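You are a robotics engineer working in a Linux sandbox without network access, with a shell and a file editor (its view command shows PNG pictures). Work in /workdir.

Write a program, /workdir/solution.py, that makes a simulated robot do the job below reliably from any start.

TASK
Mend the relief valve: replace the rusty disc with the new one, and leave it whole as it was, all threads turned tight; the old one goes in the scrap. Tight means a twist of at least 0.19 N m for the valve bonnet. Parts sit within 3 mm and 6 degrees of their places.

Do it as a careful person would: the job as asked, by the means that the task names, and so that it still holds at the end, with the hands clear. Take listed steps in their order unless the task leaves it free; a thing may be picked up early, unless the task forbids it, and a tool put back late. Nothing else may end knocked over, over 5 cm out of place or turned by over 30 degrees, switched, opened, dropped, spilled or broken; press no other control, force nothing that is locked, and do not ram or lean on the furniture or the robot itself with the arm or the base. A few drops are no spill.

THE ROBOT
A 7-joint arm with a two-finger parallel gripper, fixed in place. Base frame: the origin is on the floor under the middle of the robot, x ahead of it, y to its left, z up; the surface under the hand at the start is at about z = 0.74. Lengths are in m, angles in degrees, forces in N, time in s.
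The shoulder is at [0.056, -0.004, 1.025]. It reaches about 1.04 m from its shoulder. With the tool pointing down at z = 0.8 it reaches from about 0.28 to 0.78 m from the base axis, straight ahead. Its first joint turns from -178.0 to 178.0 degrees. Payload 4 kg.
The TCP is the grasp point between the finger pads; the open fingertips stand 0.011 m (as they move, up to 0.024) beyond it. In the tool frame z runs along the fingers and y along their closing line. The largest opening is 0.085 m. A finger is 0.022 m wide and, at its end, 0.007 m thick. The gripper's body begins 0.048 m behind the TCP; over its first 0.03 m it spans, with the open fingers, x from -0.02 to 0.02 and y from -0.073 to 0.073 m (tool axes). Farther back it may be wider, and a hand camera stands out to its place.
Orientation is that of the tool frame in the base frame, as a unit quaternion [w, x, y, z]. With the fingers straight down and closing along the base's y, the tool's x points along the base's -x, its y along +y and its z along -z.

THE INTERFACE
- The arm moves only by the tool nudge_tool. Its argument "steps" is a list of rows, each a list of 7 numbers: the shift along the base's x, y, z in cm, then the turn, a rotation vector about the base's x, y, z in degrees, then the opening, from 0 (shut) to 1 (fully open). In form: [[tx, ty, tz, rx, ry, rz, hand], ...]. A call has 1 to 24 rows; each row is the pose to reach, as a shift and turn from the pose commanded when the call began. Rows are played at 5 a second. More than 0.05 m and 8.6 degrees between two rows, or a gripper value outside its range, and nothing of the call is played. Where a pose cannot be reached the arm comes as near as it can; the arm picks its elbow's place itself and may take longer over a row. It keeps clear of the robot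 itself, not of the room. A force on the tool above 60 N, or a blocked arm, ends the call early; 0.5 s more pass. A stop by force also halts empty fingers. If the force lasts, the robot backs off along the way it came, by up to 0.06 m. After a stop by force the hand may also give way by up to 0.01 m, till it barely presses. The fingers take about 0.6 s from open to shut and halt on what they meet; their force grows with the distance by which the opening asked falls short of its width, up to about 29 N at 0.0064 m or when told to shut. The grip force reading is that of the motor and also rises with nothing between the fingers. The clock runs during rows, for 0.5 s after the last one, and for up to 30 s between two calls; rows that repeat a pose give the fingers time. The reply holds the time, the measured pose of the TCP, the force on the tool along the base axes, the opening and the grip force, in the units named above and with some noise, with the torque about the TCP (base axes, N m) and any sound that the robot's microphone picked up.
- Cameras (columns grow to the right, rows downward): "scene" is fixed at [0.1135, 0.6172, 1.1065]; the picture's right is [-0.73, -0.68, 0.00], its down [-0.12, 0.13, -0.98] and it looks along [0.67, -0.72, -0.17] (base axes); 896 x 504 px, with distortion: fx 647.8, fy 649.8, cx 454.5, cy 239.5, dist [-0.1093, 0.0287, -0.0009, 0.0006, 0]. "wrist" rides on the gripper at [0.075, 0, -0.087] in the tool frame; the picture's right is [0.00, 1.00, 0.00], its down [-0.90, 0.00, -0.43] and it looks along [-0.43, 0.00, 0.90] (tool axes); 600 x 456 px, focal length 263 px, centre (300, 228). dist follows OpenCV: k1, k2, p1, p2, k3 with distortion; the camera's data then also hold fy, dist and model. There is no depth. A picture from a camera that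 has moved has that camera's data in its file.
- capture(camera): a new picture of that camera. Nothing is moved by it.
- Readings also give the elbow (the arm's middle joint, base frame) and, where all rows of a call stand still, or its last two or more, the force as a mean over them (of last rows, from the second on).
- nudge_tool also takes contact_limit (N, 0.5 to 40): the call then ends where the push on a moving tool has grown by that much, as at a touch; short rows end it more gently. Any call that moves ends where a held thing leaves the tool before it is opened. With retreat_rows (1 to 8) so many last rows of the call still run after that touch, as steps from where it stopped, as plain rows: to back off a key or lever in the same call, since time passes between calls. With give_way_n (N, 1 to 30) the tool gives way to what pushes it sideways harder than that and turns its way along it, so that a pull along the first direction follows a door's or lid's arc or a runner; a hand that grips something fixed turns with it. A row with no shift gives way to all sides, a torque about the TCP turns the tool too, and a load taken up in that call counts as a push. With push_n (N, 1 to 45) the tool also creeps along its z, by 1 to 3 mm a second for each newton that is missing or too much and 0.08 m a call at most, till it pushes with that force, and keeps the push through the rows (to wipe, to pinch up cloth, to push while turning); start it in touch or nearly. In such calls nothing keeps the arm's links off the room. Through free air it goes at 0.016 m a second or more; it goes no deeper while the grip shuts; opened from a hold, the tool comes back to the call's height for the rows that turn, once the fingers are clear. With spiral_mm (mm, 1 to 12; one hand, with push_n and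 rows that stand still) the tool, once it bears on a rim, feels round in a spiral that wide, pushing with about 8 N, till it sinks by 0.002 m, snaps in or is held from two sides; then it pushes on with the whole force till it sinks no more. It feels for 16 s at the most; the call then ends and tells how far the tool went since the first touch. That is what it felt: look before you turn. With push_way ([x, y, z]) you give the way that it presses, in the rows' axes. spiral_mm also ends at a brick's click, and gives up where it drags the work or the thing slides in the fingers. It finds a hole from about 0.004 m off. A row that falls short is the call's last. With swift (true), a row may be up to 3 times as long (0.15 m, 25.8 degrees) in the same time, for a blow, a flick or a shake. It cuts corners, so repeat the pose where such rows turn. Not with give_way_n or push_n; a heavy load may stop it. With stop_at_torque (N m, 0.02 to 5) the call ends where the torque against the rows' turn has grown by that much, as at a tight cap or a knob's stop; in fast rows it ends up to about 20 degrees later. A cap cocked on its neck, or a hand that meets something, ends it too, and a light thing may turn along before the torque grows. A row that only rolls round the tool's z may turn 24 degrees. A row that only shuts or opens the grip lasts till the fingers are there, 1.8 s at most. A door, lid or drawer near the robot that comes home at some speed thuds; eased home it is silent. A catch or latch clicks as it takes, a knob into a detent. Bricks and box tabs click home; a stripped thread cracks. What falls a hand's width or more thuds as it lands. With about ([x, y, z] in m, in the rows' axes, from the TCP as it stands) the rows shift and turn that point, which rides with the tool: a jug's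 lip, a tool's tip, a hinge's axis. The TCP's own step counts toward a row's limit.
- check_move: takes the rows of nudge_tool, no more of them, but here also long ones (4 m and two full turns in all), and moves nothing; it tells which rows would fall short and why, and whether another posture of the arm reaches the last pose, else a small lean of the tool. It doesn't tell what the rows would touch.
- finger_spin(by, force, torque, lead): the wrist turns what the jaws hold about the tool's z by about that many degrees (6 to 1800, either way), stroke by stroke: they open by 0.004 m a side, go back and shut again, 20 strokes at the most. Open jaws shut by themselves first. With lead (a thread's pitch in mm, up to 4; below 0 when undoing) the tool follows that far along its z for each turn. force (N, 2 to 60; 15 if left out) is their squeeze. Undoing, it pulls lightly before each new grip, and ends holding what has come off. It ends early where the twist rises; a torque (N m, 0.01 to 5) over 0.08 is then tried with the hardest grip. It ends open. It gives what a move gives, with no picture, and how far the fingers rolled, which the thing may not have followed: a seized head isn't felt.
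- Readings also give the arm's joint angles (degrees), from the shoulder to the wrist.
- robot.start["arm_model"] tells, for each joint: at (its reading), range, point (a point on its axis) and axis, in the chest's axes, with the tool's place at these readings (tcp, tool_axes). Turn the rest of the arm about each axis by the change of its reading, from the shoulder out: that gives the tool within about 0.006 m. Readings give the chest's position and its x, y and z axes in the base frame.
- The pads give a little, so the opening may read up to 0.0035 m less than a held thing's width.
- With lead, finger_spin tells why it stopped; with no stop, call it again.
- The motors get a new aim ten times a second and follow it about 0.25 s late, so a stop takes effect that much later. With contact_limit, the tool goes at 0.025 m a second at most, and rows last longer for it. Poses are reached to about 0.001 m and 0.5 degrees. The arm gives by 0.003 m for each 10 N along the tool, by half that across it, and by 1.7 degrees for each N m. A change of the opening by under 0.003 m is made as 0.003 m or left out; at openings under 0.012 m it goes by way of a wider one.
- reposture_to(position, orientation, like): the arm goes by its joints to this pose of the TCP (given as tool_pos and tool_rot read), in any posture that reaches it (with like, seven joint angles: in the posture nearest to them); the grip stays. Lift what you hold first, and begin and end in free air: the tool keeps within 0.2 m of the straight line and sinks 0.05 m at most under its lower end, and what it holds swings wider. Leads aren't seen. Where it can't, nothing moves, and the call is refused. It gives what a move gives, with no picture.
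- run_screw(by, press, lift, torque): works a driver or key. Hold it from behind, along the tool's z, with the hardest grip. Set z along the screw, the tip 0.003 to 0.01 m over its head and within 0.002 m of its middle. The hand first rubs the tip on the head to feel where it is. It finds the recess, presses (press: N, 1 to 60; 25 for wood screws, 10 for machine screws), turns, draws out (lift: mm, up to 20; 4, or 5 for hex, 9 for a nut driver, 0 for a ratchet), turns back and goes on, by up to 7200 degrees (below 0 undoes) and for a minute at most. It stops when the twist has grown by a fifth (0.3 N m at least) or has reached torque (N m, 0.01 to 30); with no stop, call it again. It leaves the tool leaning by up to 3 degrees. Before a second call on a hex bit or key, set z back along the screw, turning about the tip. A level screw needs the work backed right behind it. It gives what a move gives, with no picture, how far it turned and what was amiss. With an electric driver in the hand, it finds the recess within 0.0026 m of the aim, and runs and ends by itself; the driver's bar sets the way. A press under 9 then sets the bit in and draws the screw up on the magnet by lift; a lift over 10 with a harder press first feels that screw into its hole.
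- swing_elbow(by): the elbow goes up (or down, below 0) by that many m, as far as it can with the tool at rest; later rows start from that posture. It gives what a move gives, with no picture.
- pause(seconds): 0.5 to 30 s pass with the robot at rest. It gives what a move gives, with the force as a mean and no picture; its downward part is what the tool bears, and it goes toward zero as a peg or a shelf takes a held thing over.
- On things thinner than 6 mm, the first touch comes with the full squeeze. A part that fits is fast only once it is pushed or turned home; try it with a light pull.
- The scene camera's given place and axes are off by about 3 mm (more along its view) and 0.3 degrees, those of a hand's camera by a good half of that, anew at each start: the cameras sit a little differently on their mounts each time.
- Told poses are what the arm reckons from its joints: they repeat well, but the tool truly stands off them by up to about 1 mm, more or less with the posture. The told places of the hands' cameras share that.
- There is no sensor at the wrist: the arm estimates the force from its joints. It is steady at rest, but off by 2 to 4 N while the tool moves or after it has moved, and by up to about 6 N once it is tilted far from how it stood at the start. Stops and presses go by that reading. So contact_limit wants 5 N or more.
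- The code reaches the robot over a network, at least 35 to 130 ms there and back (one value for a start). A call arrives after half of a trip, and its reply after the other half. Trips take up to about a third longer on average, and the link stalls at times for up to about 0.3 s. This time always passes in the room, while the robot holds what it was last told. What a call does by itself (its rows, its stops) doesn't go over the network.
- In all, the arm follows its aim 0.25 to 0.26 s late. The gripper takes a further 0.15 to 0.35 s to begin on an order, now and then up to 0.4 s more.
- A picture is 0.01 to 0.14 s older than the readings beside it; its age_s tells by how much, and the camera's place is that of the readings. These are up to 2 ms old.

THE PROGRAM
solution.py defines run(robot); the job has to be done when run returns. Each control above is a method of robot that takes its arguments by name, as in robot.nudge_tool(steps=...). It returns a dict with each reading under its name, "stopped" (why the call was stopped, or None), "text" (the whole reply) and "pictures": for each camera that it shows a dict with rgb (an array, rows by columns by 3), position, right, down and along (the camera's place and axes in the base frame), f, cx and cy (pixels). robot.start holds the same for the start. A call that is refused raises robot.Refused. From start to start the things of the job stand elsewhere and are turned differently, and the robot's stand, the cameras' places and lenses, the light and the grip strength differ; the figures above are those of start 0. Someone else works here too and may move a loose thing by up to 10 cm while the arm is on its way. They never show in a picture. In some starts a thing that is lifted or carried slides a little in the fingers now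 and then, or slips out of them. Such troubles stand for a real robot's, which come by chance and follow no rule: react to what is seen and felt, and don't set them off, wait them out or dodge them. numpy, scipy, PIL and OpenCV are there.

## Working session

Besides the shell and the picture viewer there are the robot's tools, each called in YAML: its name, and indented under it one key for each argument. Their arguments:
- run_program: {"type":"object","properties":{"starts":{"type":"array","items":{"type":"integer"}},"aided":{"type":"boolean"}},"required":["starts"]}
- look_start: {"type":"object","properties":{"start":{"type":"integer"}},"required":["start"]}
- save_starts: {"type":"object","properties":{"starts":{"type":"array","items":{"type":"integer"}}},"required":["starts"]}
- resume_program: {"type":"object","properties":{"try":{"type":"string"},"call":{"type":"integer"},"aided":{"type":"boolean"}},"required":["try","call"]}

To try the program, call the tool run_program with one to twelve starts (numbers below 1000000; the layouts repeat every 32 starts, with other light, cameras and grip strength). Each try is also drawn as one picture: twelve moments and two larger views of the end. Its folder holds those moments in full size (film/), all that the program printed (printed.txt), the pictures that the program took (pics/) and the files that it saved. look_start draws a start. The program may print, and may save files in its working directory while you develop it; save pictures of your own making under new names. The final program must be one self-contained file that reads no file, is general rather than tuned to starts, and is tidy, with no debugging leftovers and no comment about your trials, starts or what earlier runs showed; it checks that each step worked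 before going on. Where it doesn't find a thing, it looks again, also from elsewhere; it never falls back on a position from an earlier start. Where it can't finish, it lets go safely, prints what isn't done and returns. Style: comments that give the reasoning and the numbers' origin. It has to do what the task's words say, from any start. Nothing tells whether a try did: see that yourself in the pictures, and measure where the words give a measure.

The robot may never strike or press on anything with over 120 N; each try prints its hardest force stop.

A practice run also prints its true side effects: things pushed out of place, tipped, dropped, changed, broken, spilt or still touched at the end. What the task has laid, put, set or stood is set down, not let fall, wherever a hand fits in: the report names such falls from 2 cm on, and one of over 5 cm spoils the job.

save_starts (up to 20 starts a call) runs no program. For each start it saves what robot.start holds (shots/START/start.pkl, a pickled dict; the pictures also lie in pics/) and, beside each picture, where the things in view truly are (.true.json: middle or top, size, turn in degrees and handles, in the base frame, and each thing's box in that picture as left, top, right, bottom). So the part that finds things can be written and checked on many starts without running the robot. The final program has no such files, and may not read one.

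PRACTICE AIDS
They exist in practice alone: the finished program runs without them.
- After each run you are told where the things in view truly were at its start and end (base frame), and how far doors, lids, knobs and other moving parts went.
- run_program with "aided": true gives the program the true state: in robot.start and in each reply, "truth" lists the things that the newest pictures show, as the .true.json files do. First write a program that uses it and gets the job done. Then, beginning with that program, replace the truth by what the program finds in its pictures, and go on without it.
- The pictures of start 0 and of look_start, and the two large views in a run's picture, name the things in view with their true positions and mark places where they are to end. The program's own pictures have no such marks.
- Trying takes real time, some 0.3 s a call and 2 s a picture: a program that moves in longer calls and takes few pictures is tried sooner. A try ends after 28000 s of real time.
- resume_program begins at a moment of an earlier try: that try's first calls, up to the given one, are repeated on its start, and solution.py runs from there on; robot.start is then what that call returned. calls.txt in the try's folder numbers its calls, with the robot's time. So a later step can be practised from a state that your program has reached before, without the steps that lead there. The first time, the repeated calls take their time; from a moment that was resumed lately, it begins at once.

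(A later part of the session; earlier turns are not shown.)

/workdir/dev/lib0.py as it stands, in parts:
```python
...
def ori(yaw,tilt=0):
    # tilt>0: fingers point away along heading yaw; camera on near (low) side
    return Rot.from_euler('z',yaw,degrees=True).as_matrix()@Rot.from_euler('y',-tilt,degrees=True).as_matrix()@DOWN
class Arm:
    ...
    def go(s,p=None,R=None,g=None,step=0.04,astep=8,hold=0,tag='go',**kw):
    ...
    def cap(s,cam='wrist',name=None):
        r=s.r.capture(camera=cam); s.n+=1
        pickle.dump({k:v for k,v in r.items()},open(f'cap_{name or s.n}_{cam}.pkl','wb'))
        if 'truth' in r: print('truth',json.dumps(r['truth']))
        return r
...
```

resume_program:
  try: "003_start3"
  call: 9
  aided: true

```text
start 3: the program ran to its end; ended at 258 s after 14 calls; force stops 0; side effects: relief bonnet is still touched; picture: runs/004_start3/film.png
truly, at the start (base frame, m): new disc middle [0.555, -0.034, 0.792], turned -3.0 degrees; valve bonnet middle [0.68, 0.05, 0.858], turned -90.0 degrees; scrap top [0.69, -0.26, 0.744], turned -90.0 degrees
truly, at the end (base frame, m): new disc middle [0.555, -0.034, 0.792], turned -3.0 degrees; spindle guide middle [0.68, 0.05, 0.813], turned -90.0 degrees; spring plate middle [0.68, 0.05, 0.835], turned -90.0 degrees; valve spring middle [0.68, 0.05, 0.856], turned -90.0 degrees; spring plate middle [0.68, 0.05, 0.877], turned -90.0 degrees; valve bonnet middle [0.68, 0.049, 0.967], turned 90.0 degrees; rusty disc middle [0.68, 0.05, 0.835], turned -90.0 degrees; scrap top [0.69, -0.26, 0.744], turned -90.0 degrees; relief valve leaflet middle [0.945, 0.06, 0.873], turned -105.0 degrees; scrap tray middle [0.69, -0.26, 0.755], turned -90.0 degrees
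 tool's z of: [360.0, -10.0]"]
truth [{"name": "new disc", "centre": [0.555, -0.034, 0.792], "size": [0.029, 0.029, 0.103], "yaw": -3.0, "tilt": 0, "foot_top_z": [0.74, 0.843]}, {"name": "spindle guide", "centre": [0.68, 0.05, 0.813], "size": [0.043, 0.043, 0.026], "yaw": -90.0, "tilt": 0, "foot_top_z": [0.8, 0.826]}, {"name": "spring plate", "centre": [0.68, 0.05, 0.835], "size": [0.031, 0.031, 0.014], "yaw": -90.0, "tilt": 0, "foot_top_z": [0.828, 0.842]}, {"name": "valve spring", "centre": [0.68, 0.05, 0.856], "size": [0.028, 0.028, 0.038], "yaw": -90.0, "tilt": 0, "foot_top_z": [0.837, 0.875]}, {"name": "valve bonnet", "centre": [0.68, 0.049, 0.967], "size": [0.054, 0.062, 0.119], "yaw": 90.0, "tilt": 0, "foot_top_z": [0.908, 1.027]}, {"name": "scrap", "top": [0.69, -0.26, 0.744], "size": [0.148, 0.118], "yaw": -90.0}, {"name": "relief valve leaflet", "centre": [0.945, 0.06, 0.873], "size": [0.42, 0.193, 0.265], "yaw": -105.0, "tilt": 0, "foot_top_z": [0.74, 1.005]}, {"name": "scrap tray", "centre": [0.69, -0.26, 0.755], "size": [0.16, 0.13, 0.03], "yaw": -90.0, "tilt": 0, "foot_top_z": [0.74, 0.77]}]
truth [{"name": "new disc", "centre": [0.555, -0.034, 0.792], "size": [0.029, 0.029, 0.103], "yaw": -3.0, "tilt": 0, "foot_top_z": [0.74, 0.843]}, {"name": "spindle guide", "centre": [0.68, 0.05, 0.813], "size": [0.043, 0.043, 0.026], "yaw": -90.0, "tilt": 0, "foot_top_z": [0.8, 0.826]}, {"name": "spring plate", "centre": [0.68, 0.05, 0.835], "size": [0.031, 0.031, 0.014], "yaw": -90.0, "tilt": 0, "foot_top_z": [0.828, 0.842]}, {"name": "valve spring", "centre": [0.68, 0.05, 0.856], "size": [0.028, 0.028, 0.038], "yaw": -90.0, "tilt": 0, "foot_top_z": [0.837, 0.875]}, {"name": "spring plate", "centre": [0.68, 0.05, 0.877], "size": [0.031, 0.031, 0.014], "yaw": -90.0, "tilt":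 180, "foot_top_z": [0.87, 0.884]}, {"name": "valve bonnet", "centre": [0.68, 0.049, 0.967], "size": [0.054, 0.062, 0.119], "yaw": 90.0, "tilt": 0, "foot_top_z": [0.908, 1.027]}, {"name": "rusty disc", "centre": [0.68, 0.05, 0.835], "size": [0.029, 0.029, 0.103], "yaw": -90.0, "tilt": 0, "foot_top_z": [0.784, 0.887]}, {"name": "scrap", "top": [0.69, -0.26, 0.744], "size": [0.148, 0.118], "yaw": -90.0}, {"name": "relief valve leaflet", "centre": [0.945, 0.06, 0.873], "size": [0.42, 0.193, 0.265], "yaw": -105.0, "tilt": 0, "foot_top_z": [0.74, 1.005]}, {"name": "scrap tray", "centre": [0.69, -0.26, 0.755], "size": [0.16, 0.13, 0.03], "yaw": -90.0, "tilt": 0, "foot_top_z": [0.74, 0.77]}]
```

```bash
cd /workdir/runs/004_start3; ls pics; cat calls.txt; grep -v '^truth' printed.txt | grep -v chest| cut -c1-400; python3 -c "
from PIL import Image
import glob
f=sorted(glob.glob('pics/*scene.png'))[-1]
Image.open(f).crop((340,130,500,380)).resize((800,1250),Image.LANCZOS).save('/tmp/a.png')"
```

```text
015_wrist.json
015_wrist.png
018_wrist.json
018_wrist.png
021_wrist.json
021_wrist.png
023_wrist.json
023_wrist.png
025_wrist.json
025_wrist.png
026_scene.json
026_scene.png
028_wrist.json
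028_wrist.png
029_scene.json
029_scene.png
1 1.4 s nudge_tool
2 1.5 s capture
3 2.7 s nudge_tool
4 2.8 s capture
5 4.2 s nudge_tool
6 4.3 s capture
7 6.8 s nudge_tool
8 6.8 s capture
9 70.3 s finger_spin
10 142.3 s finger_spin
11 142.4 s capture
12 217.4 s finger_spin
13 217.4 s capture
14 253.5 s finger_spin
15 253.6 s capture
16 254.6 s nudge_tool
17 254.8 s capture
18 256.3 s nudge_tool
19 256.4 s capture
20 256.5 s capture
21 258.1 s nudge_tool
22 258.2 s capture
23 258.3 s capture
== spin 
 clock: 142.3
tool_pos: [0.6795, 0.0502, 0.8901]
tool_rot: [0.003, -0.004, 1.0, -0.001]
contact_force: [-0.6, 2.3, 0.3]
mean force: [-0.62, 2.24, 0.24]
moment: [-0.4, 0.04, 0.0]
grip_width: 0.064
grip_force: 0.1
joint angles: [-10.4, 55.0, -38.0, 57.3, 31.4, 76.3, 158.6]
elbow: [0.3949, -0.0679, 1.2698]
fingers rolled: -710.0
strokes: 5
== spin 
 clock: 217.4
tool_pos: [0.6802, 0.0495, 0.8934]
tool_rot: [0.003, -0.001, 1.0, 0.005]
contact_force: [-0.1, 0.8, 0.3]
mean force: [-0.13, 0.84, 0.12]
moment: [-0.18, 0.09, -0.06]
grip_width: 0.064
grip_force: 0.1
joint angles: [-10.4, 54.7, -37.2, 56.8, 30.1, 76.4, 159.3]
elbow: [0.3939, -0.0681, 1.2711]
fingers rolled: -720.0
strokes: 5
== spin 
 clock: 253.5
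tool_pos: [0.6791, 0.0487, 0.8974]
tool_rot: [0.002, -0.002, 1.0, 0.004]
contact_force: [1.5, 0.9, -3.3]
moment: [-0.13, 0.31, 0.0]
grip_width: 0.0419
grip_force: 27.7
joint angles: [-10.3, 54.3, -36.9, 56.7, 29.7, 76.9, 159.6]
elbow: [0.3931, -0.0667, 1.2739]
fingers rolled: -360.0
strokes: 3
stopped: it has come off its thread and is still held
== go t 254.6 pos [0.6789, 0.0487, 0.9086] cmd [0.6791 0.0487 0.9074] F [0.5, 2.3, -4.9] M [-0.27, 0.25, -0.01] w 0.0419 gf 28.2 stop None J [-10.2, 53.7, -37.1, 55.7, 29.4, 78.3, 160.0] ["joints allow a turn about the tool's z of: [360.0, -20.0]"]
== go t 256.3 pos [0.6791, 0.0493, 0.9486] cmd [0.6791 0.0487 0.9474] F [-0.9, 1.4, -4.1] M [-0.25, -0.23, -0.1] w 0.0419 gf 28.0 stop None J [-9.4, 52.1, -37.5, 51.0, 28.6, 84.0, 161.2] ["joints allow a turn about the tool's z of: [360.0, -20.0]"]
== go t 258.1 pos [0.6789, 0.0489, 0.9982] cmd [0.6791 0.0487 0.9974] F [0.6, 1.6, -3.8] M [-0.24, 0.23, -0.09] w 0.0419 gf 27.7 stop None J [-7.9, 50.7, -37.6, 43.7, 27.9, 91.7, 163.2] ["joints allow a turn about the tool's z of: [360.0, -10.0]"]
```

View /tmp/a.png

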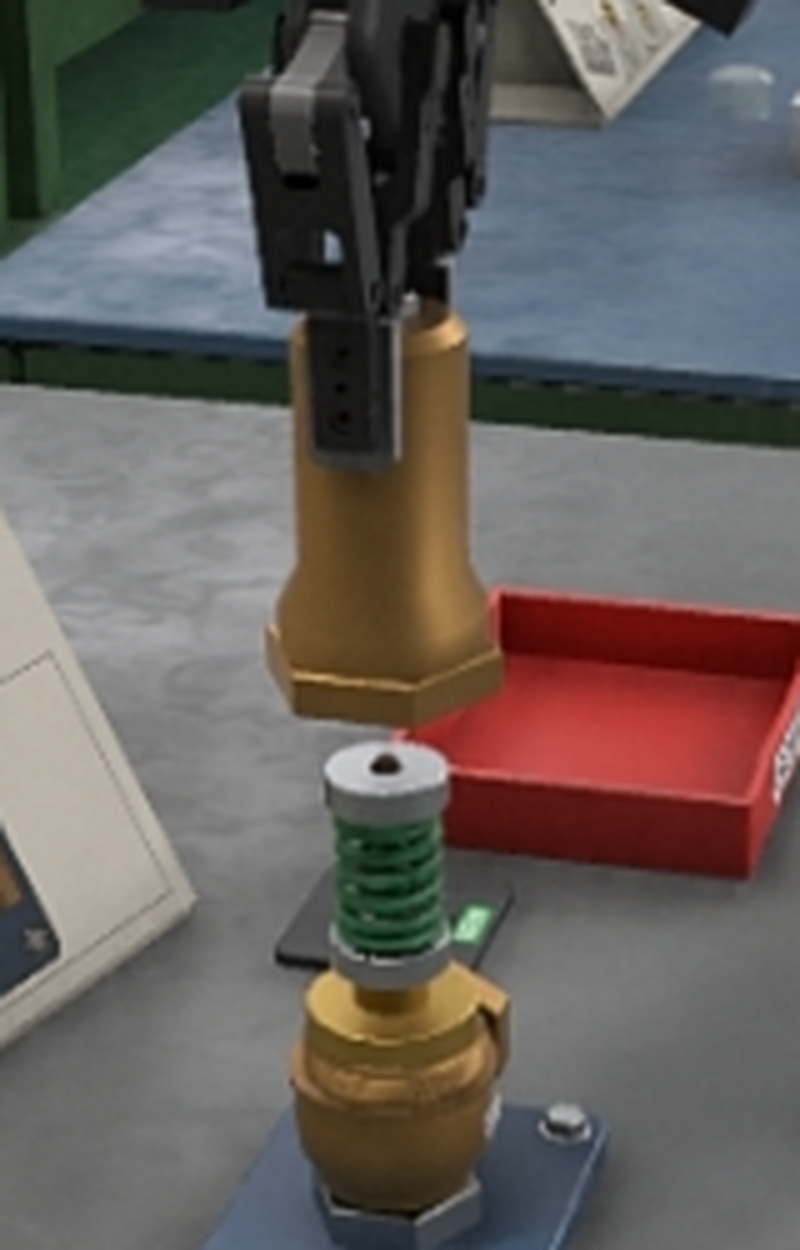

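```bash
cd /workdir/dev; sed -i "s/        if 'truth' in r: print('truth',json.dumps(r\['truth'\]))/        if 'truth' in r: print('truth',[(t['name'],t.get('centre'),t.get('tilt'),t.get('yaw')) for t in r['truth'] if 'scrap' not in t['name'] and 'leaf' not in t['name']])/" lib0.py
cat > e3.py <<'EOF'
def run(robot):
    a=Arm(robot); a.g=0
    V=np.array([0.68,0.05])
    def put(xy,z,gopen,R,name):
        a.go([*xy,a.p[2]],R,tag='over')
        a.go([*xy,z+0.006],step=0.03)
        a.go([*xy,z-0.008],step=0.001,contact_limit=6,tag='touch')
        a.go(g=gopen,hold=1,tag='open')
        a.go([*xy,a.p[2]+0.03]); a.cap(name=name+'_down')
        a.go([*xy,0.95])
    def side(name):
        a.go([0.62,0.05,0.95],ori(0,30),g=1)
        a.go([0.655,0.05,0.87],ori(0,45),g=1); a.cap(name=name+'_side')
        a.go([0.62,0.05,0.95],ori(0,30),g=1)
        a.go([*V,0.95],ori(0))
    R=ori(-60)
    put([0.55,0.30],0.827,1,ori(0),'bonnet')
    a.go([*V,0.95],ori(0)); a.cap(name='stack_top')
    side('stack')
    for name,zg,zb,xy in [('upper',0.897,0.870,[0.5,0.20]),('spring',0.875,0.837,[0.5,0.10]),('lower',0.851,0.828,[0.42,0.15]),('guide',0.842,0.800,[0.42,0.05])]:
        a.go([*V,0.95],R,g=0.65)
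        a.go([*V,zg+0.01],step=0.02); a.go([*V,zg],step=0.002,contact_limit=6);a.cap(name=name+'_pre')
        a.go(g=0,hold=1,tag='grip '+name); a.cap(name=name+'_grip')
        a.go([*V,zg+0.01],step=0.003)
        a.go([*V,zg+0.897-zb],step=0.01); a.cap(name=name+'_lift')
        put(xy,zg-zb+0.74,0.65,R,name)
        a.go([*V,0.95],ori(0),g=1); a.go([0.7,0.05,0.91]); a.cap(name=name+'_gone'); a.go([*V,0.95])
        side(name+'_gone')
EOF
cat lib0.py e3.py > ../solution.py
```

```text
(no output)
```

resume_program:
  try: "004_start3"
  call: 23
  aided: true

```text
start 3: the program ran to its end; ended at 410 s after 114 calls; force stops 0; side effects: none; picture: runs/005_start3/film.png
truly, at the start (base frame, m): new disc middle [0.555, -0.034, 0.792], turned -3.0 degrees; valve bonnet middle [0.68, 0.05, 0.858], turned -90.0 degrees; scrap top [0.69, -0.26, 0.744], turned -90.0 degrees
truly, at the end (base frame, m): 
tool got"]
== open t 396.7 pos [0.4206, 0.0497, 0.7816] cmd [0.4206 0.0497 0.7816] F [0.8, 1.4, 1.8] M [-0.27, 0.27, 0.07] w 0.0552 gf 0.1 stop None J [-31.5, 51.6, -60.4, 120.3, 63.4, 49.6, 51.6] ['mean force: [0.82, 1.49, 1.72]', "joints allow a turn about the tool's z of: [350.0, -130.0]"]
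== go t 397.5 pos [0.4191, 0.0498, 0.8116] cmd [0.42   0.05   0.8116] F [0.5, 0.7, -0.1] M [-0.31, 0.04, 0.02] w 0.0552 gf 0.0 stop None J [-33.8, 48.5, -64.3, 119.4, 58.2, 52.4, 55.3] ["joints allow a turn about the tool's z of: [350.0, -130.0]"]
truth []
== go t 399.1 pos [0.4188, 0.0498, 0.9505] cmd [0.42 0.05 0.95] F [0.1, 0.8, -2.5] M [0.09, 0.2, 0.03] w 0.0552 gf 0.0 stop None J [-44.3, 37.8, -81.3, 108.2, 39.9, 70.3, 69.4] ["joints allow a turn about the tool's z of: [290.0, -140.0]"]
== go t 401.4 pos [0.6796, 0.0505, 0.9502] cmd [0.68 0.05 0.95] F [-0.7, -0.1, -0.1] M [-0.2, 0.0, -0.17] w 0.0851 gf 0.1 stop None J [-16.6, 64.7, -78.2, 49.5, 63.1, 98.0, 147.9] ["joints allow a turn about the tool's z of: [350.0, -30.0]"]
== go t 402.4 pos [0.6987, 0.0501, 0.9092] cmd [0.7  0.05 0.91] F [-1.0, 0.4, 1.2] M [-0.14, -0.02, 0.19] w 0.0851 gf 0.0 stop None J [-15.4, 68.2, -75.8, 47.6, 64.4, 94.8, 149.2] ["joints allow a turn about the tool's z of: [340.0, -20.0]"]
truth []
== go t 403.7 pos [0.6796, 0.0498, 0.9498] cmd [0.68 0.05 0.95] F [0.8, 1.5, 0.5] M [-0.24, 0.02, 0.09] w 0.0851 gf 0.0 stop None J [-16.9, 64.6, -78.5, 49.9, 63.3, 97.8, 147.5] ["joints allow a turn about the tool's z of: [350.0, -30.0]"]
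== go t 405.3 pos [0.619, 0.0496, 0.9493] cmd [0.62 0.05 0.95] F [1.1, 1.1, -0.1] M [-0.13, 0.31, 0.08] w 0.0851 gf 0.0 stop None J [-38.6, 50.4, -81.4, 104.7, 81.8, 60.3, 110.8] ["joints allow a turn about the tool's z of: [360.0, -60.0]"]
== go t 406.7 pos [0.6543, 0.0503, 0.8705] cmd [0.655 0.05  0.87 ] F [0.6, 0.2, 0.4] M [0.1, 0.23, -0.02] w 0.0851 gf 0.1 stop None J [-32.3, 55.3, -63.8, 117.3, 122.1, 51.6, 74.9] ["joints allow a turn about the tool's z of: [300.0, -180.0]"]
truth []
== go t 408.2 pos [0.6192, 0.0497, 0.9509] cmd [0.62 0.05 0.95] F [0.7, -0.4, -0.8] M [0.21, 0.18, 0.08] w 0.0851 gf 0.2 stop None J [-38.6, 49.6, -80.7, 104.5, 80.9, 59.4, 111.0] ["joints allow a turn about the tool's z of: [360.0, -60.0]"]
== go t 409.8 pos [0.6791, 0.0503, 0.9499] cmd [0.68 0.05 0.95] F [-1.1, 2.0, 0.4] M [-0.36, 0.08, 0.0] w 0.0851 gf 0.1 stop None J [-16.5, 63.6, -75.3, 49.7, 60.6, 96.6, 148.5] ["joints allow a turn about the tool's z of: [350.0, -30.0]"]
```

```bash
cd /workdir/runs/005_start3; grep -E 'touch|grip|open' printed.txt | sed 's/"joints allow[^]]*\]"//' | cut -c1-330; cat > /workdir/dev/mont.py <<'EOF'
import sys,pickle
from PIL import Image, ImageDraw
import numpy as np
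def load(f):
    if f.endswith('.pkl'):
        d=pickle.load(open(f,'rb')); return Image.fromarray(list(d['pictures'].values())[0]['rgb'])
    return Image.open(f).convert('RGB')
def mont(files,out,cols=3,crop=None,scale=1):
    ims=[load(f) for f in files]
    if crop: ims=[i.crop(crop) for i in ims]
    ims=[i.resize((int(i.width*scale),int(i.height*scale)),Image.LANCZOS) for i in ims]
    w=max(i.width for i in ims);h=max(i.height for i in ims)
    W=Image.new('RGB',(w*cols,h*((len(ims)+cols-1)//cols)))
    for k,(i,f) in enumerate(zip(ims,files)):
        ImageDraw.Draw(i).text((3,3),f.split('/')[-1],fill=(255,255,0))
        W.paste(i,((k%cols)*w,(k//cols)*h))
    W.save(out)
if __name__=='__main__':
    cols=int(sys.argv[2]); scale=float(sys.argv[3]); crop=eval(sys.argv[4])
    mont(sys.argv[5:],sys.argv[1],cols,crop,scale)
EOF
python3 /workdir/dev/mont.py /tmp/a.png 3 2 "(150,60,450,400)" cap_stack_side* cap_upper_gone_side* cap_spring_gone_side* cap_lower_gone_side* cap_guide_gone_side* cap_guide_gone_wrist.pkl
python3 /workdir/dev/mont.py /tmp/b.png 4 1.6 "(150,130,450,400)" cap_{upper,spring,lower,guide}_grip* cap_{upper,spring,lower,guide}_lift* cap_{upper,spring,lower,guide}_down*
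```

```text
== touch t 264.3 pos [0.5495, 0.2998, 0.8304] cmd [0.5495 0.2998 0.8304] F [1.4, 0.8, -0.6] M [-0.13, 0.26, 0.1] w 0.0419 gf 27.4 stop stopped in row 6: the force on the tool changed by as much as was asked; the commanded pose now lies on the row's line, as far along as the tool got J [14.0, 52.6, -34.6, 74.2, 30.3, 62.3, 128.2]
== open t 265.9 pos [0.5497, 0.3, 0.8306] cmd [0.5495 0.2998 0.8304] F [1.6, 1.0, 1.5] M [-0.11, 0.27, 0.06] w 0.0848 gf 0.1 stop None J [14.1, 52.6, -34.6, 74.2, 30.3, 62.4, 128.1] ['mean force: [1.51, 0.89, 1.1]', ]
== grip upper t 286.0 pos [0.6803, 0.0502, 0.8968] cmd [0.68  0.05  0.897] F [-0.5, 1.2, 0.7] M [-0.13, -0.06, -0.11] w 0.0307 gf 27.7 stop None J [-7.4, 53.2, -30.3, 56.1, 25.0, 76.2, 101.6] ['mean force: [-0.51, 1.12, 0.77]', ]
== touch t 294.8 pos [0.5003, 0.2004, 0.7665] cmd [0.5003 0.2004 0.7665] F [0.8, 0.2, 2.2] M [-0.07, 0.15, 0.11] w 0.0307 gf 27.7 stop stopped in row 10: the force on the tool changed by as much as was asked; the commanded pose now lies on the row's line, as far along as the tool got J [7.8, 48.0, -26.9, 97.6, 30.8, 42.0, 69.5] 
== open t 296.2 pos [0.5003, 0.2004, 0.7665] cmd [0.5003 0.2004 0.7665] F [0.9, 0.4, 1.9] M [-0.07, 0.14, 0.12] w 0.0552 gf 0.1 stop None J [7.8, 48.0, -26.9, 97.6, 30.8, 42.0, 69.5] ['mean force: [0.84, 0.34, 2.05]', ]
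== grip spring t 318.1 pos [0.6797, 0.0498, 0.8748] cmd [0.68  0.05  0.875] F [0.3, 0.8, 1.5] M [-0.31, 0.05, 0.16] w 0.028 gf 28.2 stop None J [-12.7, 58.0, -44.7, 57.8, 37.6, 76.9, 95.0] ['mean force: [0.2, 0.9, 1.69]', ]
== touch t 327.9 pos [0.5003, 0.1001, 0.7771] cmd [0.5003 0.1001 0.7771] F [0.3, 1.4, 2.4] M [-0.23, 0.06, 0.13] w 0.028 gf 28.1 stop stopped in row 11: the force on the tool changed by as much as was asked; the commanded pose now lies on the row's line, as far along as the tool got J [-13.2, 48.6, -40.8, 103.8, 43.9, 44.8, 69.1
== open t 329.5 pos [0.5003, 0.1001, 0.7771] cmd [0.5003 0.1001 0.7771] F [0.5, 1.5, 2.3] M [-0.23, 0.04, 0.12] w 0.0552 gf 0.0 stop None J [-13.2, 48.6, -40.8, 103.8, 43.9, 44.8, 69.1] ['mean force: [0.48, 1.47, 2.3]', ]
== grip lower t 351.1 pos [0.6796, 0.0499, 0.8511] cmd [0.68  0.05  0.851] F [0.9, 0.2, 0.8] M [-0.02, 0.12, -0.1] w 0.0307 gf 27.8 stop None J [-15.2, 61.6, -51.7, 59.8, 45.3, 76.5, 91.1] ['mean force: [0.96, 0.23, 0.78]', ]
== touch t 361.0 pos [0.4198, 0.15, 0.7641] cmd [0.4198 0.15   0.7641] F [0.2, 1.0, 1.1] M [-0.12, 0.06, 0.07] w 0.0307 gf 27.8 stop stopped in row 9: the force on the tool changed by as much as was asked; the commanded pose now lies on the row's line, as far along as the tool got J [-7.3, 47.4, -44.4, 116.3, 54.3, 39.4, 47.0] [
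== open t 362.4 pos [0.4199, 0.1499, 0.7641] cmd [0.4198 0.15   0.7641] F [0.1, 0.7, 0.9] M [-0.11, -0.07, 0.04] w 0.0552 gf 0.1 stop None J [-7.4, 47.4, -44.4, 116.3, 54.3, 39.4, 47.0] ['mean force: [0.18, 0.8, 0.89]', ]
== grip guide t 383.4 pos [0.6804, 0.0498, 0.8424] cmd [0.68  0.05  0.842] F [0.0, 2.2, 1.4] M [-0.47, -0.03, 0.08] w 0.0195 gf 28.1 stop None J [-17.3, 66.4, -62.0, 59.4, 55.1, 80.7, 86.9] ['mean force: [-0.36, 1.99, 1.23]', ]
== touch t 394.3 pos [0.4206, 0.0497, 0.7816] cmd [0.4206 0.0497 0.7816] F [0.8, 1.6, 1.7] M [-0.29, 0.29, 0.07] w 0.0195 gf 28.1 stop stopped in row 8: the force on the tool changed by as much as was asked; the commanded pose now lies on the row's line, as far along as the tool got J [-31.5, 51.6, -60.4, 120.3, 63.4, 49.6, 51.6
== open t 396.7 pos [0.4206, 0.0497, 0.7816] cmd [0.4206 0.0497 0.7816] F [0.8, 1.4, 1.8] M [-0.27, 0.27, 0.07] w 0.0552 gf 0.1 stop None J [-31.5, 51.6, -60.4, 120.3, 63.4, 49.6, 51.6] ['mean force: [0.82, 1.49, 1.72]', ]
```

View /tmp/a.png

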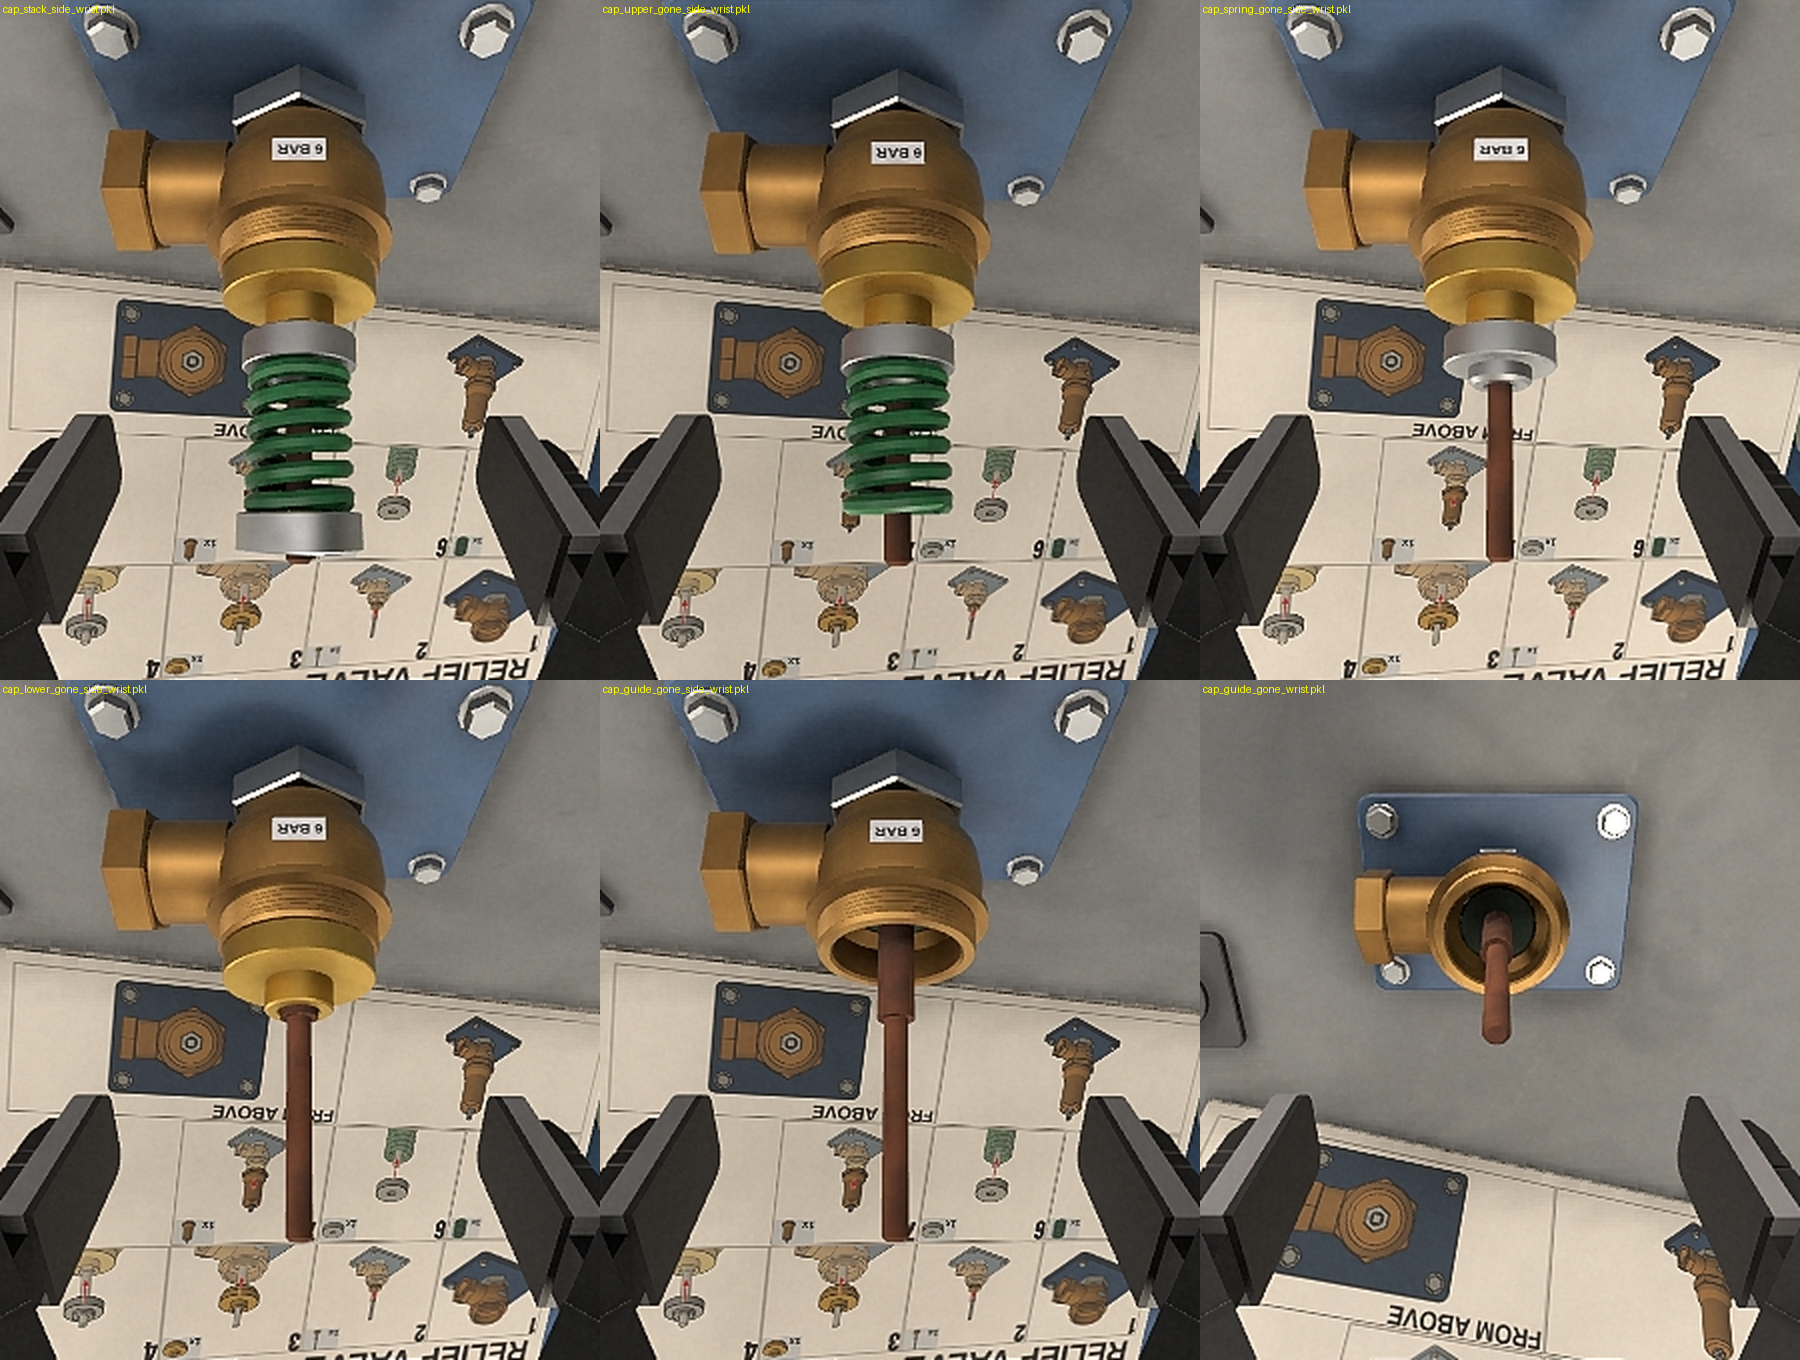

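View /tmp/b.png

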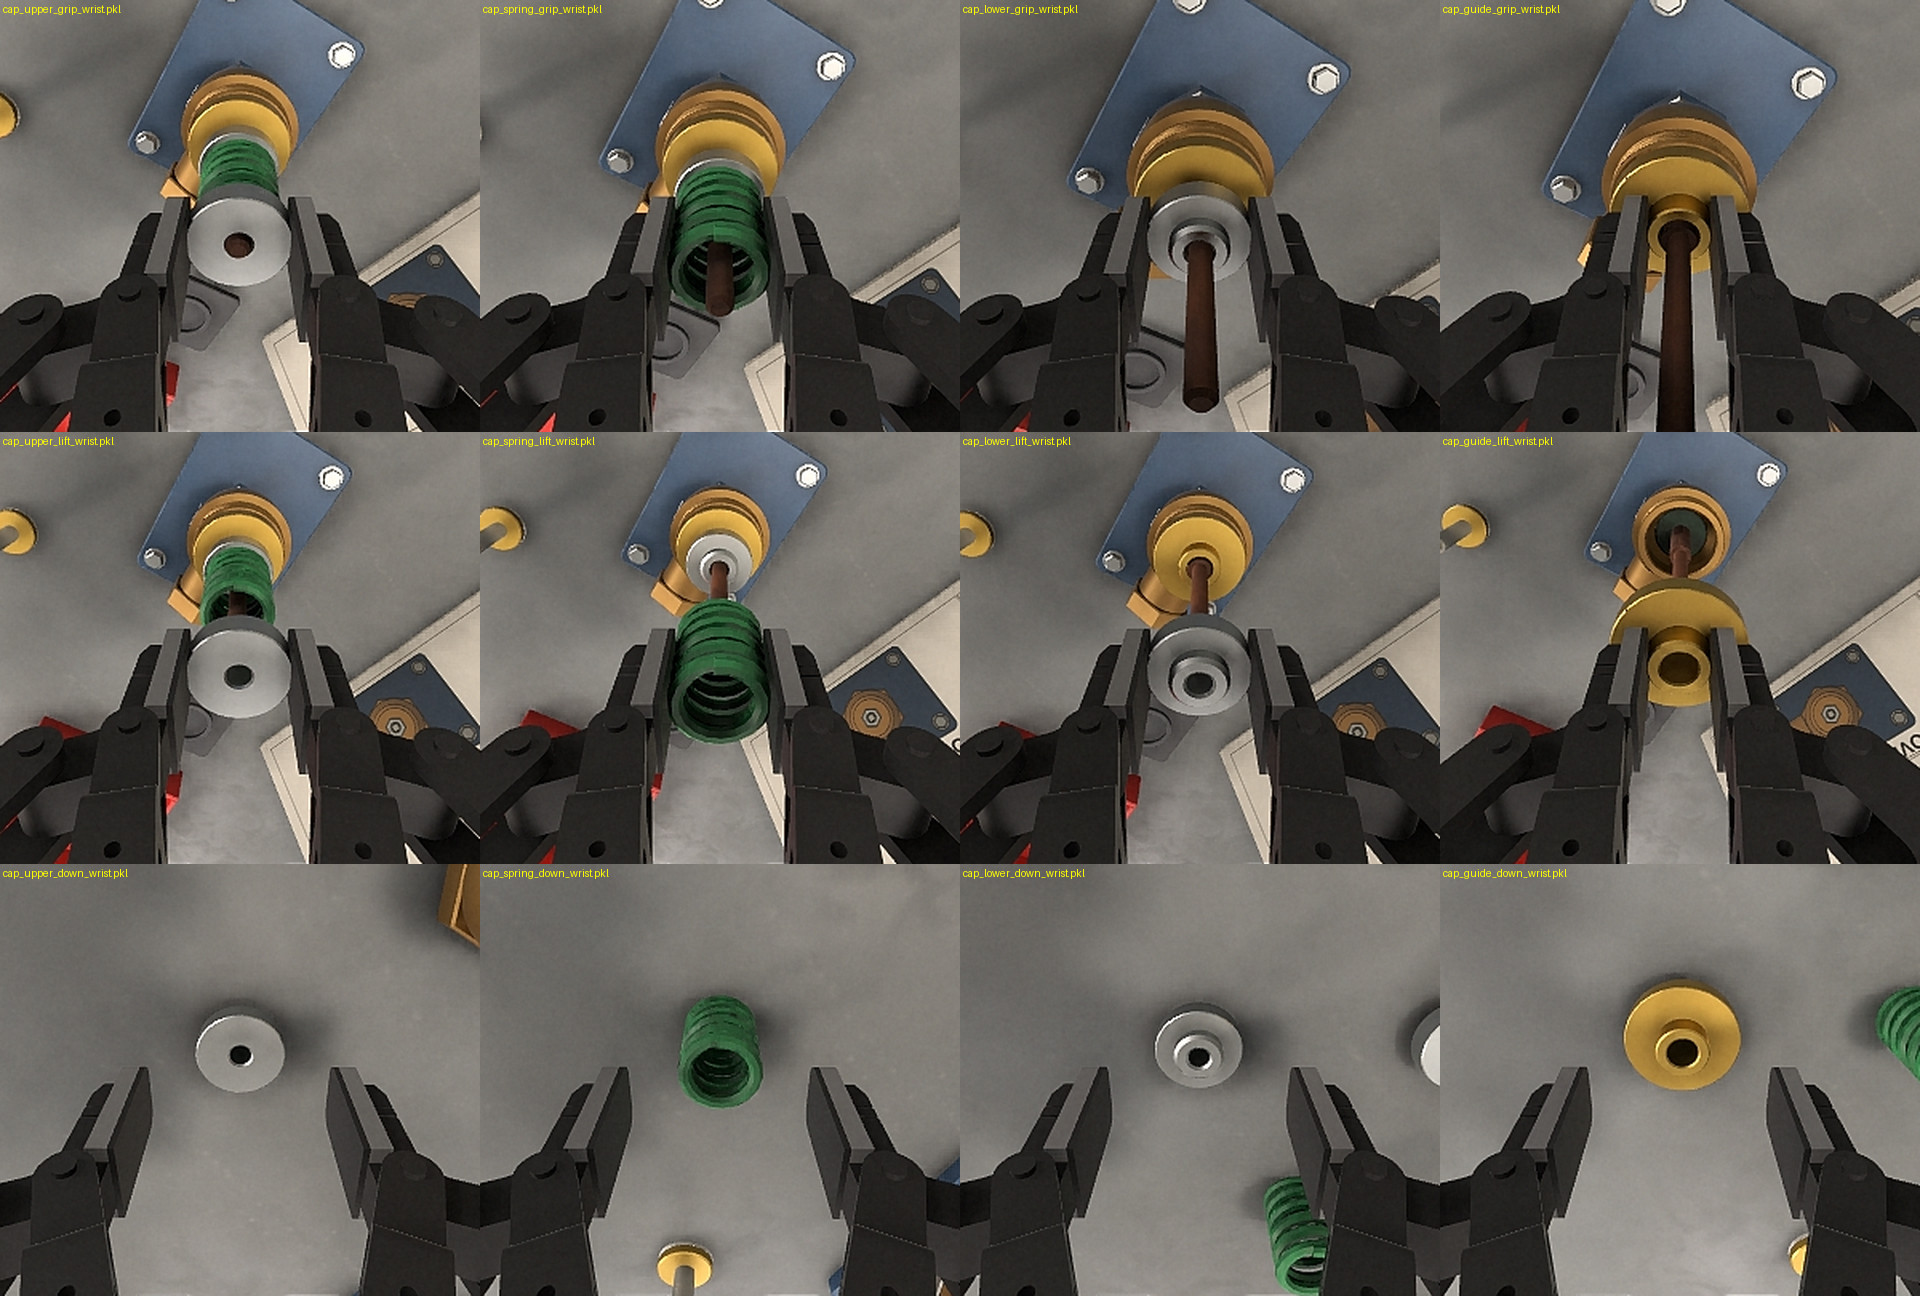

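```bash
cd /workdir/dev; cat > base1.py <<'EOF'
import numpy as np, json, pickle, time
from scipy.spatial.transform import Rotation as Rot
def quat2R(q): return Rot.from_quat([q[1],q[2],q[3],q[0]]).as_matrix()
def R2quat(R):
    q=Rot.from_matrix(R).as_quat(); return [float(x) for x in (q[3],q[0],q[1],q[2])]
def ori(yaw,tilt=0):
    a,t=np.radians([yaw,tilt])
    x=np.array([np.cos(a)*np.cos(t),np.sin(a)*np.cos(t),np.sin(t)]); z=np.array([np.cos(a)*np.sin(t),np.sin(a)*np.sin(t),-np.cos(t)])
    return np.column_stack([x,np.cross(z,x),z])
STD=('clock','tool_pos','tool_rot','contact_force','moment','grip_width','grip_force','joint angles','elbow','chest position','chest axes',"joints allow a turn about the tool's z of")
class Arm:
    def __init__(s,robot):
        s.r=robot; s.last=robot.start; s.sync(); s.g=min(1,s.last['grip_width']/0.085); s.n=0
    def sync(s):
        s.p=np.array(s.last['tool_pos'],float); s.R=quat2R(s.last['tool_rot'])
    @property
    def pos(s): return np.array(s.last['tool_pos'])
    def show(s,tag):
        l=s.last
        print('==',tag,'t',l['clock'],l['tool_pos'],'err',np.round((s.pos-s.p)*1000,1),'F',l['contact_force'],'M',l['moment'],'w',l['grip_width'],'gf',l['grip_force'],'J',[round(j) for j in l['joint angles']], [x for x in l['text'].split('\n') if not x.split(':')[0] in STD])
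    def rows(s,rows,**kw):
        s.last=s.r.nudge_tool(steps=[[float(x) for x in r] for r in rows],**kw); return s.last
    def go(s,p=None,R=None,g=None,step=0.04,astep=8,hold=0,tag='go',**kw):
        p=s.p if p is None else np.array(p,float); R=s.R if R is None else R
        if g is not None: s.g=g
        while True:
            d=p-s.p; rv=Rot.from_matrix(R@s.R.T).as_rotvec(degrees=True)
            n=max(1,int(np.ceil(max(np.linalg.norm(d)/step,np.linalg.norm(rv)/astep)-1e-9)))
            m=min(n,24-hold)
            rows=[[*(d*100*k/n),*(rv*k/n),s.g] for k in range(1,m+1)]
            if m==n: rows+= [rows[-1]]*hold
            s.rows(rows,**kw)
            if s.last['stopped']:
                if 'on the row' in s.last['stopped'] and np.linalg.norm(d)>0: s.p=s.p+d*((s.pos-s.p)@d)/(d@d)
                else: s.sync()
                break
            s.p=s.p+d*m/n; s.R=Rot.from_rotvec(rv*m/n,degrees=True).as_matrix()@s.R
            if m==n: break
        s.show(tag)
        return s.last
    def roll(s,deg,dz=0,g=None,rate=23,tag='roll',**kw):
        if g is not None: s.g=g
        n=int(np.ceil(abs(deg)/rate))
        s.rows([[0,0,dz*100*k/n,0,0,deg*k/n,s.g] for k in range(1,n+1)],**kw)
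        if s.last['stopped']: s.sync()
        else: s.p=s.p+[0,0,dz]; s.R=Rot.from_euler('z',deg,degrees=True).as_matrix()@s.R
        s.show(tag); return s.last
    def yaw(s): return np.degrees(np.arctan2(s.R[1,0],s.R[0,0]))
    def cap(s,name=None,cam='wrist'):
        r=s.r.capture(camera=cam); s.n+=1
        pickle.dump({k:v for k,v in r.items()},open(f'cap_{s.n:03d}_{name}_{cam}.pkl','wb'))
        if 'truth' in r: print('truth',name,[(t['name'],t.get('centre'),t.get('tilt'),t.get('yaw')) for t in r['truth'] if 'scrap' not in t['name'] and 'leaf' not in t['name']])
        return r
def things(rep,name): return [t for t in rep['truth'] if t['name']==name]
def head(p): return np.degrees(np.arctan2(p[1],p[0]-0.06))
def tilt_for(p,lim=0.71):
    for t in range(0,60,5):
        w=np.array(p)-0.3095*ori(head(p),t)[:,2]
        if np.linalg.norm(w-[0.06,0,1.025])<lim: return t
    return 60
EOF
cat > b1.py <<'EOF'
def run(robot):
    a=Arm(robot)
    V=np.array(things(robot.start,'valve bonnet')[0]['centre'][:2]); h=head(V)
    p0=np.array([0.55,V[1]*0.8,1.08])
    a.go([*a.p[:2],1.10])
    a.last=robot.reposture_to(position=list(p0),orientation=R2quat(ori(head(p0))),like=[head(p0),30,0,70,0,80,0]); a.sync(); a.show('rep')
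    r=a.cap('over0'); T={t['name']:t for t in robot.start['truth']+r['truth']}
    for dy in (-0.22,0.22):
        a.go(p0+[-0.03,dy,0],ori(head(p0+[0,dy,0]))); r=a.cap('over'); T.update({t['name']:t for t in r['truth']})
    a.go(p0,ori(head(p0),25)); r=a.cap('over'); T.update({t['name']:t for t in r['truth']})
    N=np.array(T['new disc']['centre'][:2]); S=np.array(T['scrap']['top'][:2]); L=T.get('relief valve leaflet')
    print('T',T)
    # parking
    def card_d(p):
        if L is None: return 1
        c,s=np.cos(np.radians(L['yaw'])),np.sin(np.radians(L['yaw'])); d=p-L['centre'][:2]
        return np.hypot(max(0,abs(d@[c,s])-0.21),max(0,abs(d@[-s,c])-0.1))
    spots={}
    for name in ['bonnet','upper','spring','lower','guide']:
        best=None
        for x in np.arange(0.42,0.76,0.01):
            for y in np.arange(-0.5,0.55,0.01):
                p=np.array([x,y])
                if np.hypot(x-0.06,y)>0.66 or np.linalg.norm(p-V)<0.14 or np.linalg.norm(p-N)<0.13 or np.linalg.norm(p-S)<0.17 or card_d(p)<0.09 or np.linalg.norm(p-(V*0.42+S*0.58))<0.08: continue
                if any(np.linalg.norm(p-q)<(0.14 if k=='bonnet' else 0.08) for k,q in spots.items()): continue
                c=np.linalg.norm(p-V)
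                if best is None or c<best[0]: best=(c,p)
        spots[name]=best[1]
    print(spots)
    R0=ori(h)
    a.go([*V,0.95],R0); a.cap('bon')
    a.roll(-150); a.cap('bon'); a.roll(150); a.roll(120); a.cap('bon'); a.roll(-270)
    zg=0.88
    a.go([*V,zg],g=0.66,step=0.02,hold=1); a.cap('bonlow')
    tot=0
    for k in range(12):
        a.go(g=0,tag='grip')
        a.roll(300,0.00125,tag='undo'); tot+=300
        if tot>=1800:
            z0=a.pos[2]
            a.go(a.p+[0,0,0.004],step=0.002,hold=2,tag='pull')
            f=a.last['contact_force'][2]; a.go(a.p-[0,0,0.004],step=0.002,tag='unpull')
            if f>-7.5: break
        a.go(g=0.66,tag='open'); a.roll(-300)
    a.go(g=0.66,tag='open'); a.roll(-150); a.cap('loose')
    tb=tilt_for([*V,0.985]); print('tilt',tb)
    Rb=ori(h,tb)
    def put(xy,z,gopen,name):
        a.go([*xy,a.p[2]],tag='over',step=0.03); a.cap(name+'_carried')
        a.go([*xy,z+0.008],step=0.03); a.cap(name+'_low')
        a.go([*xy,z-0.008],step=0.001,contact_limit=6,tag='touch')
        a.go(g=gopen,hold=1,tag='open')
        a.go([*xy,a.p[2]+0.04]); a.cap(name+'_down')
        a.go([*xy,0.93])
    r=a.cap('loose'); zb=things(r,'valve bonnet')[0]['foot_top_z'][0]
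    a.go([*V,0.888],Rb,astep=4); a.go(g=0,tag='grip'); a.cap('bonnet_grip'); ob=0.888-zb
    a.go([*V,0.90],step=0.003); a.go([*V,0.895+ob],step=0.015); a.cap('bonnet_lift')
    put(spots['bonnet'],0.74+ob,0.8,'bonnet')
    P=[('upper',0.897,0.870,'spring plate'),('spring',0.872,0.837,'valve spring'),('lower',0.850,0.828,'spring plate'),('guide',0.842,0.800,'spindle guide')]
    for name,zg,zb,_ in P:
        a.go([*V,0.93],R0,g=0.62)
        a.go([*V,zg+0.01],step=0.02); a.go([*V,zg],step=0.003,contact_limit=8);a.cap(name+'_pre')
        a.go(g=0,tag='grip '+name); a.cap(name+'_grip')
        a.go([*V,zg+0.01],step=0.003)
        a.go([*V,zg+0.895-zb],step=0.012); a.cap(name+'_lift')
        put(spots[name],zg-zb+0.74,0.62,name)
    a.go([*V,0.93],R0,g=0.4); a.go([*V,0.875],step=0.02); a.cap('old_pre'); a.go(g=0,tag='grip old'); a.cap('old_grip')
    a.go([*V,0.885],step=0.003); a.go([*V,0.96],ori(h,0),step=0.015); a.cap('old_lift')
    r=a.cap('s',cam='scene')
    S2=S-0.02*S/np.linalg.norm(S)
    a.go([*S2,0.93],step=0.03)
    put(S2,0.875-0.784+0.744,0.4,'old')
    a.go([*V,0.90],R0); a.cap('empty')
    def fetch(name,tname,xy,zoff,gopen,R=None):
        for k in range(3):
            tl=tilt_for([*xy,0.74+zoff+0.05]); RR=ori(head(xy),tl) if R is None else R
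            a.go([*a.p[:2],0.93]); a.go([*xy,0.93 if tl==0 else 0.90],RR,g=gopen); r=a.cap(name+'_far')
            c=things(r,tname)
            if not c: print('LOST',name); raise SystemExit
            c=min(c,key=lambda t:np.linalg.norm(np.array(t['centre'][:2])-xy))
            if 5<c['tilt']<175 or (name=='upper')!=(c['tilt']>90): print('FALLEN',name,c); raise SystemExit
            if np.linalg.norm(np.array(c['centre'][:2])-xy)>0.0015: print('MOVED',name,xy,c); xy=np.array(c['centre'][:2]); continue
            a.go([*xy,0.74+zoff+0.035]); r=a.cap(name+'_near')
            c=min(things(r,tname),key=lambda t:np.linalg.norm(np.array(t['centre'][:2])-xy))
            if np.linalg.norm(np.array(c['centre'][:2])-xy)>0.0015: print('MOVED2',name,xy,c); xy=np.array(c['centre'][:2]); continue
            break
        a.go([*xy,0.74+zoff],step=0.012,hold=1); a.go(g=0,tag='grip '+name); a.cap(name+'_grip2')
        off=a.pos-[*xy,0.74]
        a.go([*xy,0.74+zoff+0.02],step=0.005); a.cap(name+'_lift2')
        return off
    def insert(name,off,zb,gopen,R=None,ztop=0.895):
        a.go([*a.p[:2],min(ztop,0.87)+off[2]] if name!='new' else [*a.p[:2],0.83+off[2]],step=0.03)
        a.go([*(V+0.08*(a.p[:2]-V)/np.linalg.norm(a.p[:2]-V)),ztop+off[2]],R,step=0.03)
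        a.go([*V,ztop+off[2]],step=0.02,hold=2); a.cap(name+'_above')
        a.go([*V,ztop-0.02+off[2]],step=0.0015,contact_limit=7,tag='enter'); a.cap(name+'_enter')
        if not a.last['stopped']: a.go([*V,zb-0.004+off[2]],step=0.003,contact_limit=7,tag='seat')
        print('SEAT',name,round(1000*(a.pos[2]-off[2]-zb),1))
        a.go(g=gopen,hold=1,tag='open'); a.cap(name+'_seated')
        if name!='bonnet': a.go([*V,0.93],step=0.02); a.cap(name+'_in')
    try:
        off=fetch('new','new disc',N,0.088,0.4)
        tl=np.degrees(np.arccos(-a.R[2,2]))
        insert('new',off,0.784,0.4,ori(h,tl),0.82)
        for name,zg,zb,tn in P[::-1]:
            off=fetch(name,tn,spots[name],max(zg-zb,0.0245),0.62,R0)
            insert(name,off,zb,0.62)
        off=fetch('bonnet','valve bonnet',spots['bonnet'],ob,0.8,Rb)
        insert('bonnet',off,0.808,0.66)
    except SystemExit: return
    a.go([*V,0.888],R0,astep=4); a.roll(150)
    for k in range(12):
        a.go(g=0,tag='grip')
        if k==0: a.go(a.p-[0,0,0.001],hold=1,tag='press')
        a.roll(-300,-0.00125,tag='do',rate=23 if k<6 else 8*2,stop_at_torque=0.3)
        st=a.last['stopped']; a.cap('screw')
        a.go(g=0.66,tag='open')
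        if st: break
        a.roll(300)
    a.last=robot.finger_spin(by=180,force=30,torque=0.3,lead=1.5); a.sync(); a.show('spin'); a.g=0.75
    a.go([*V,0.95]); a.cap('end')
EOF
cat base1.py b1.py > ../solution.py
```

```text
(no output)
```

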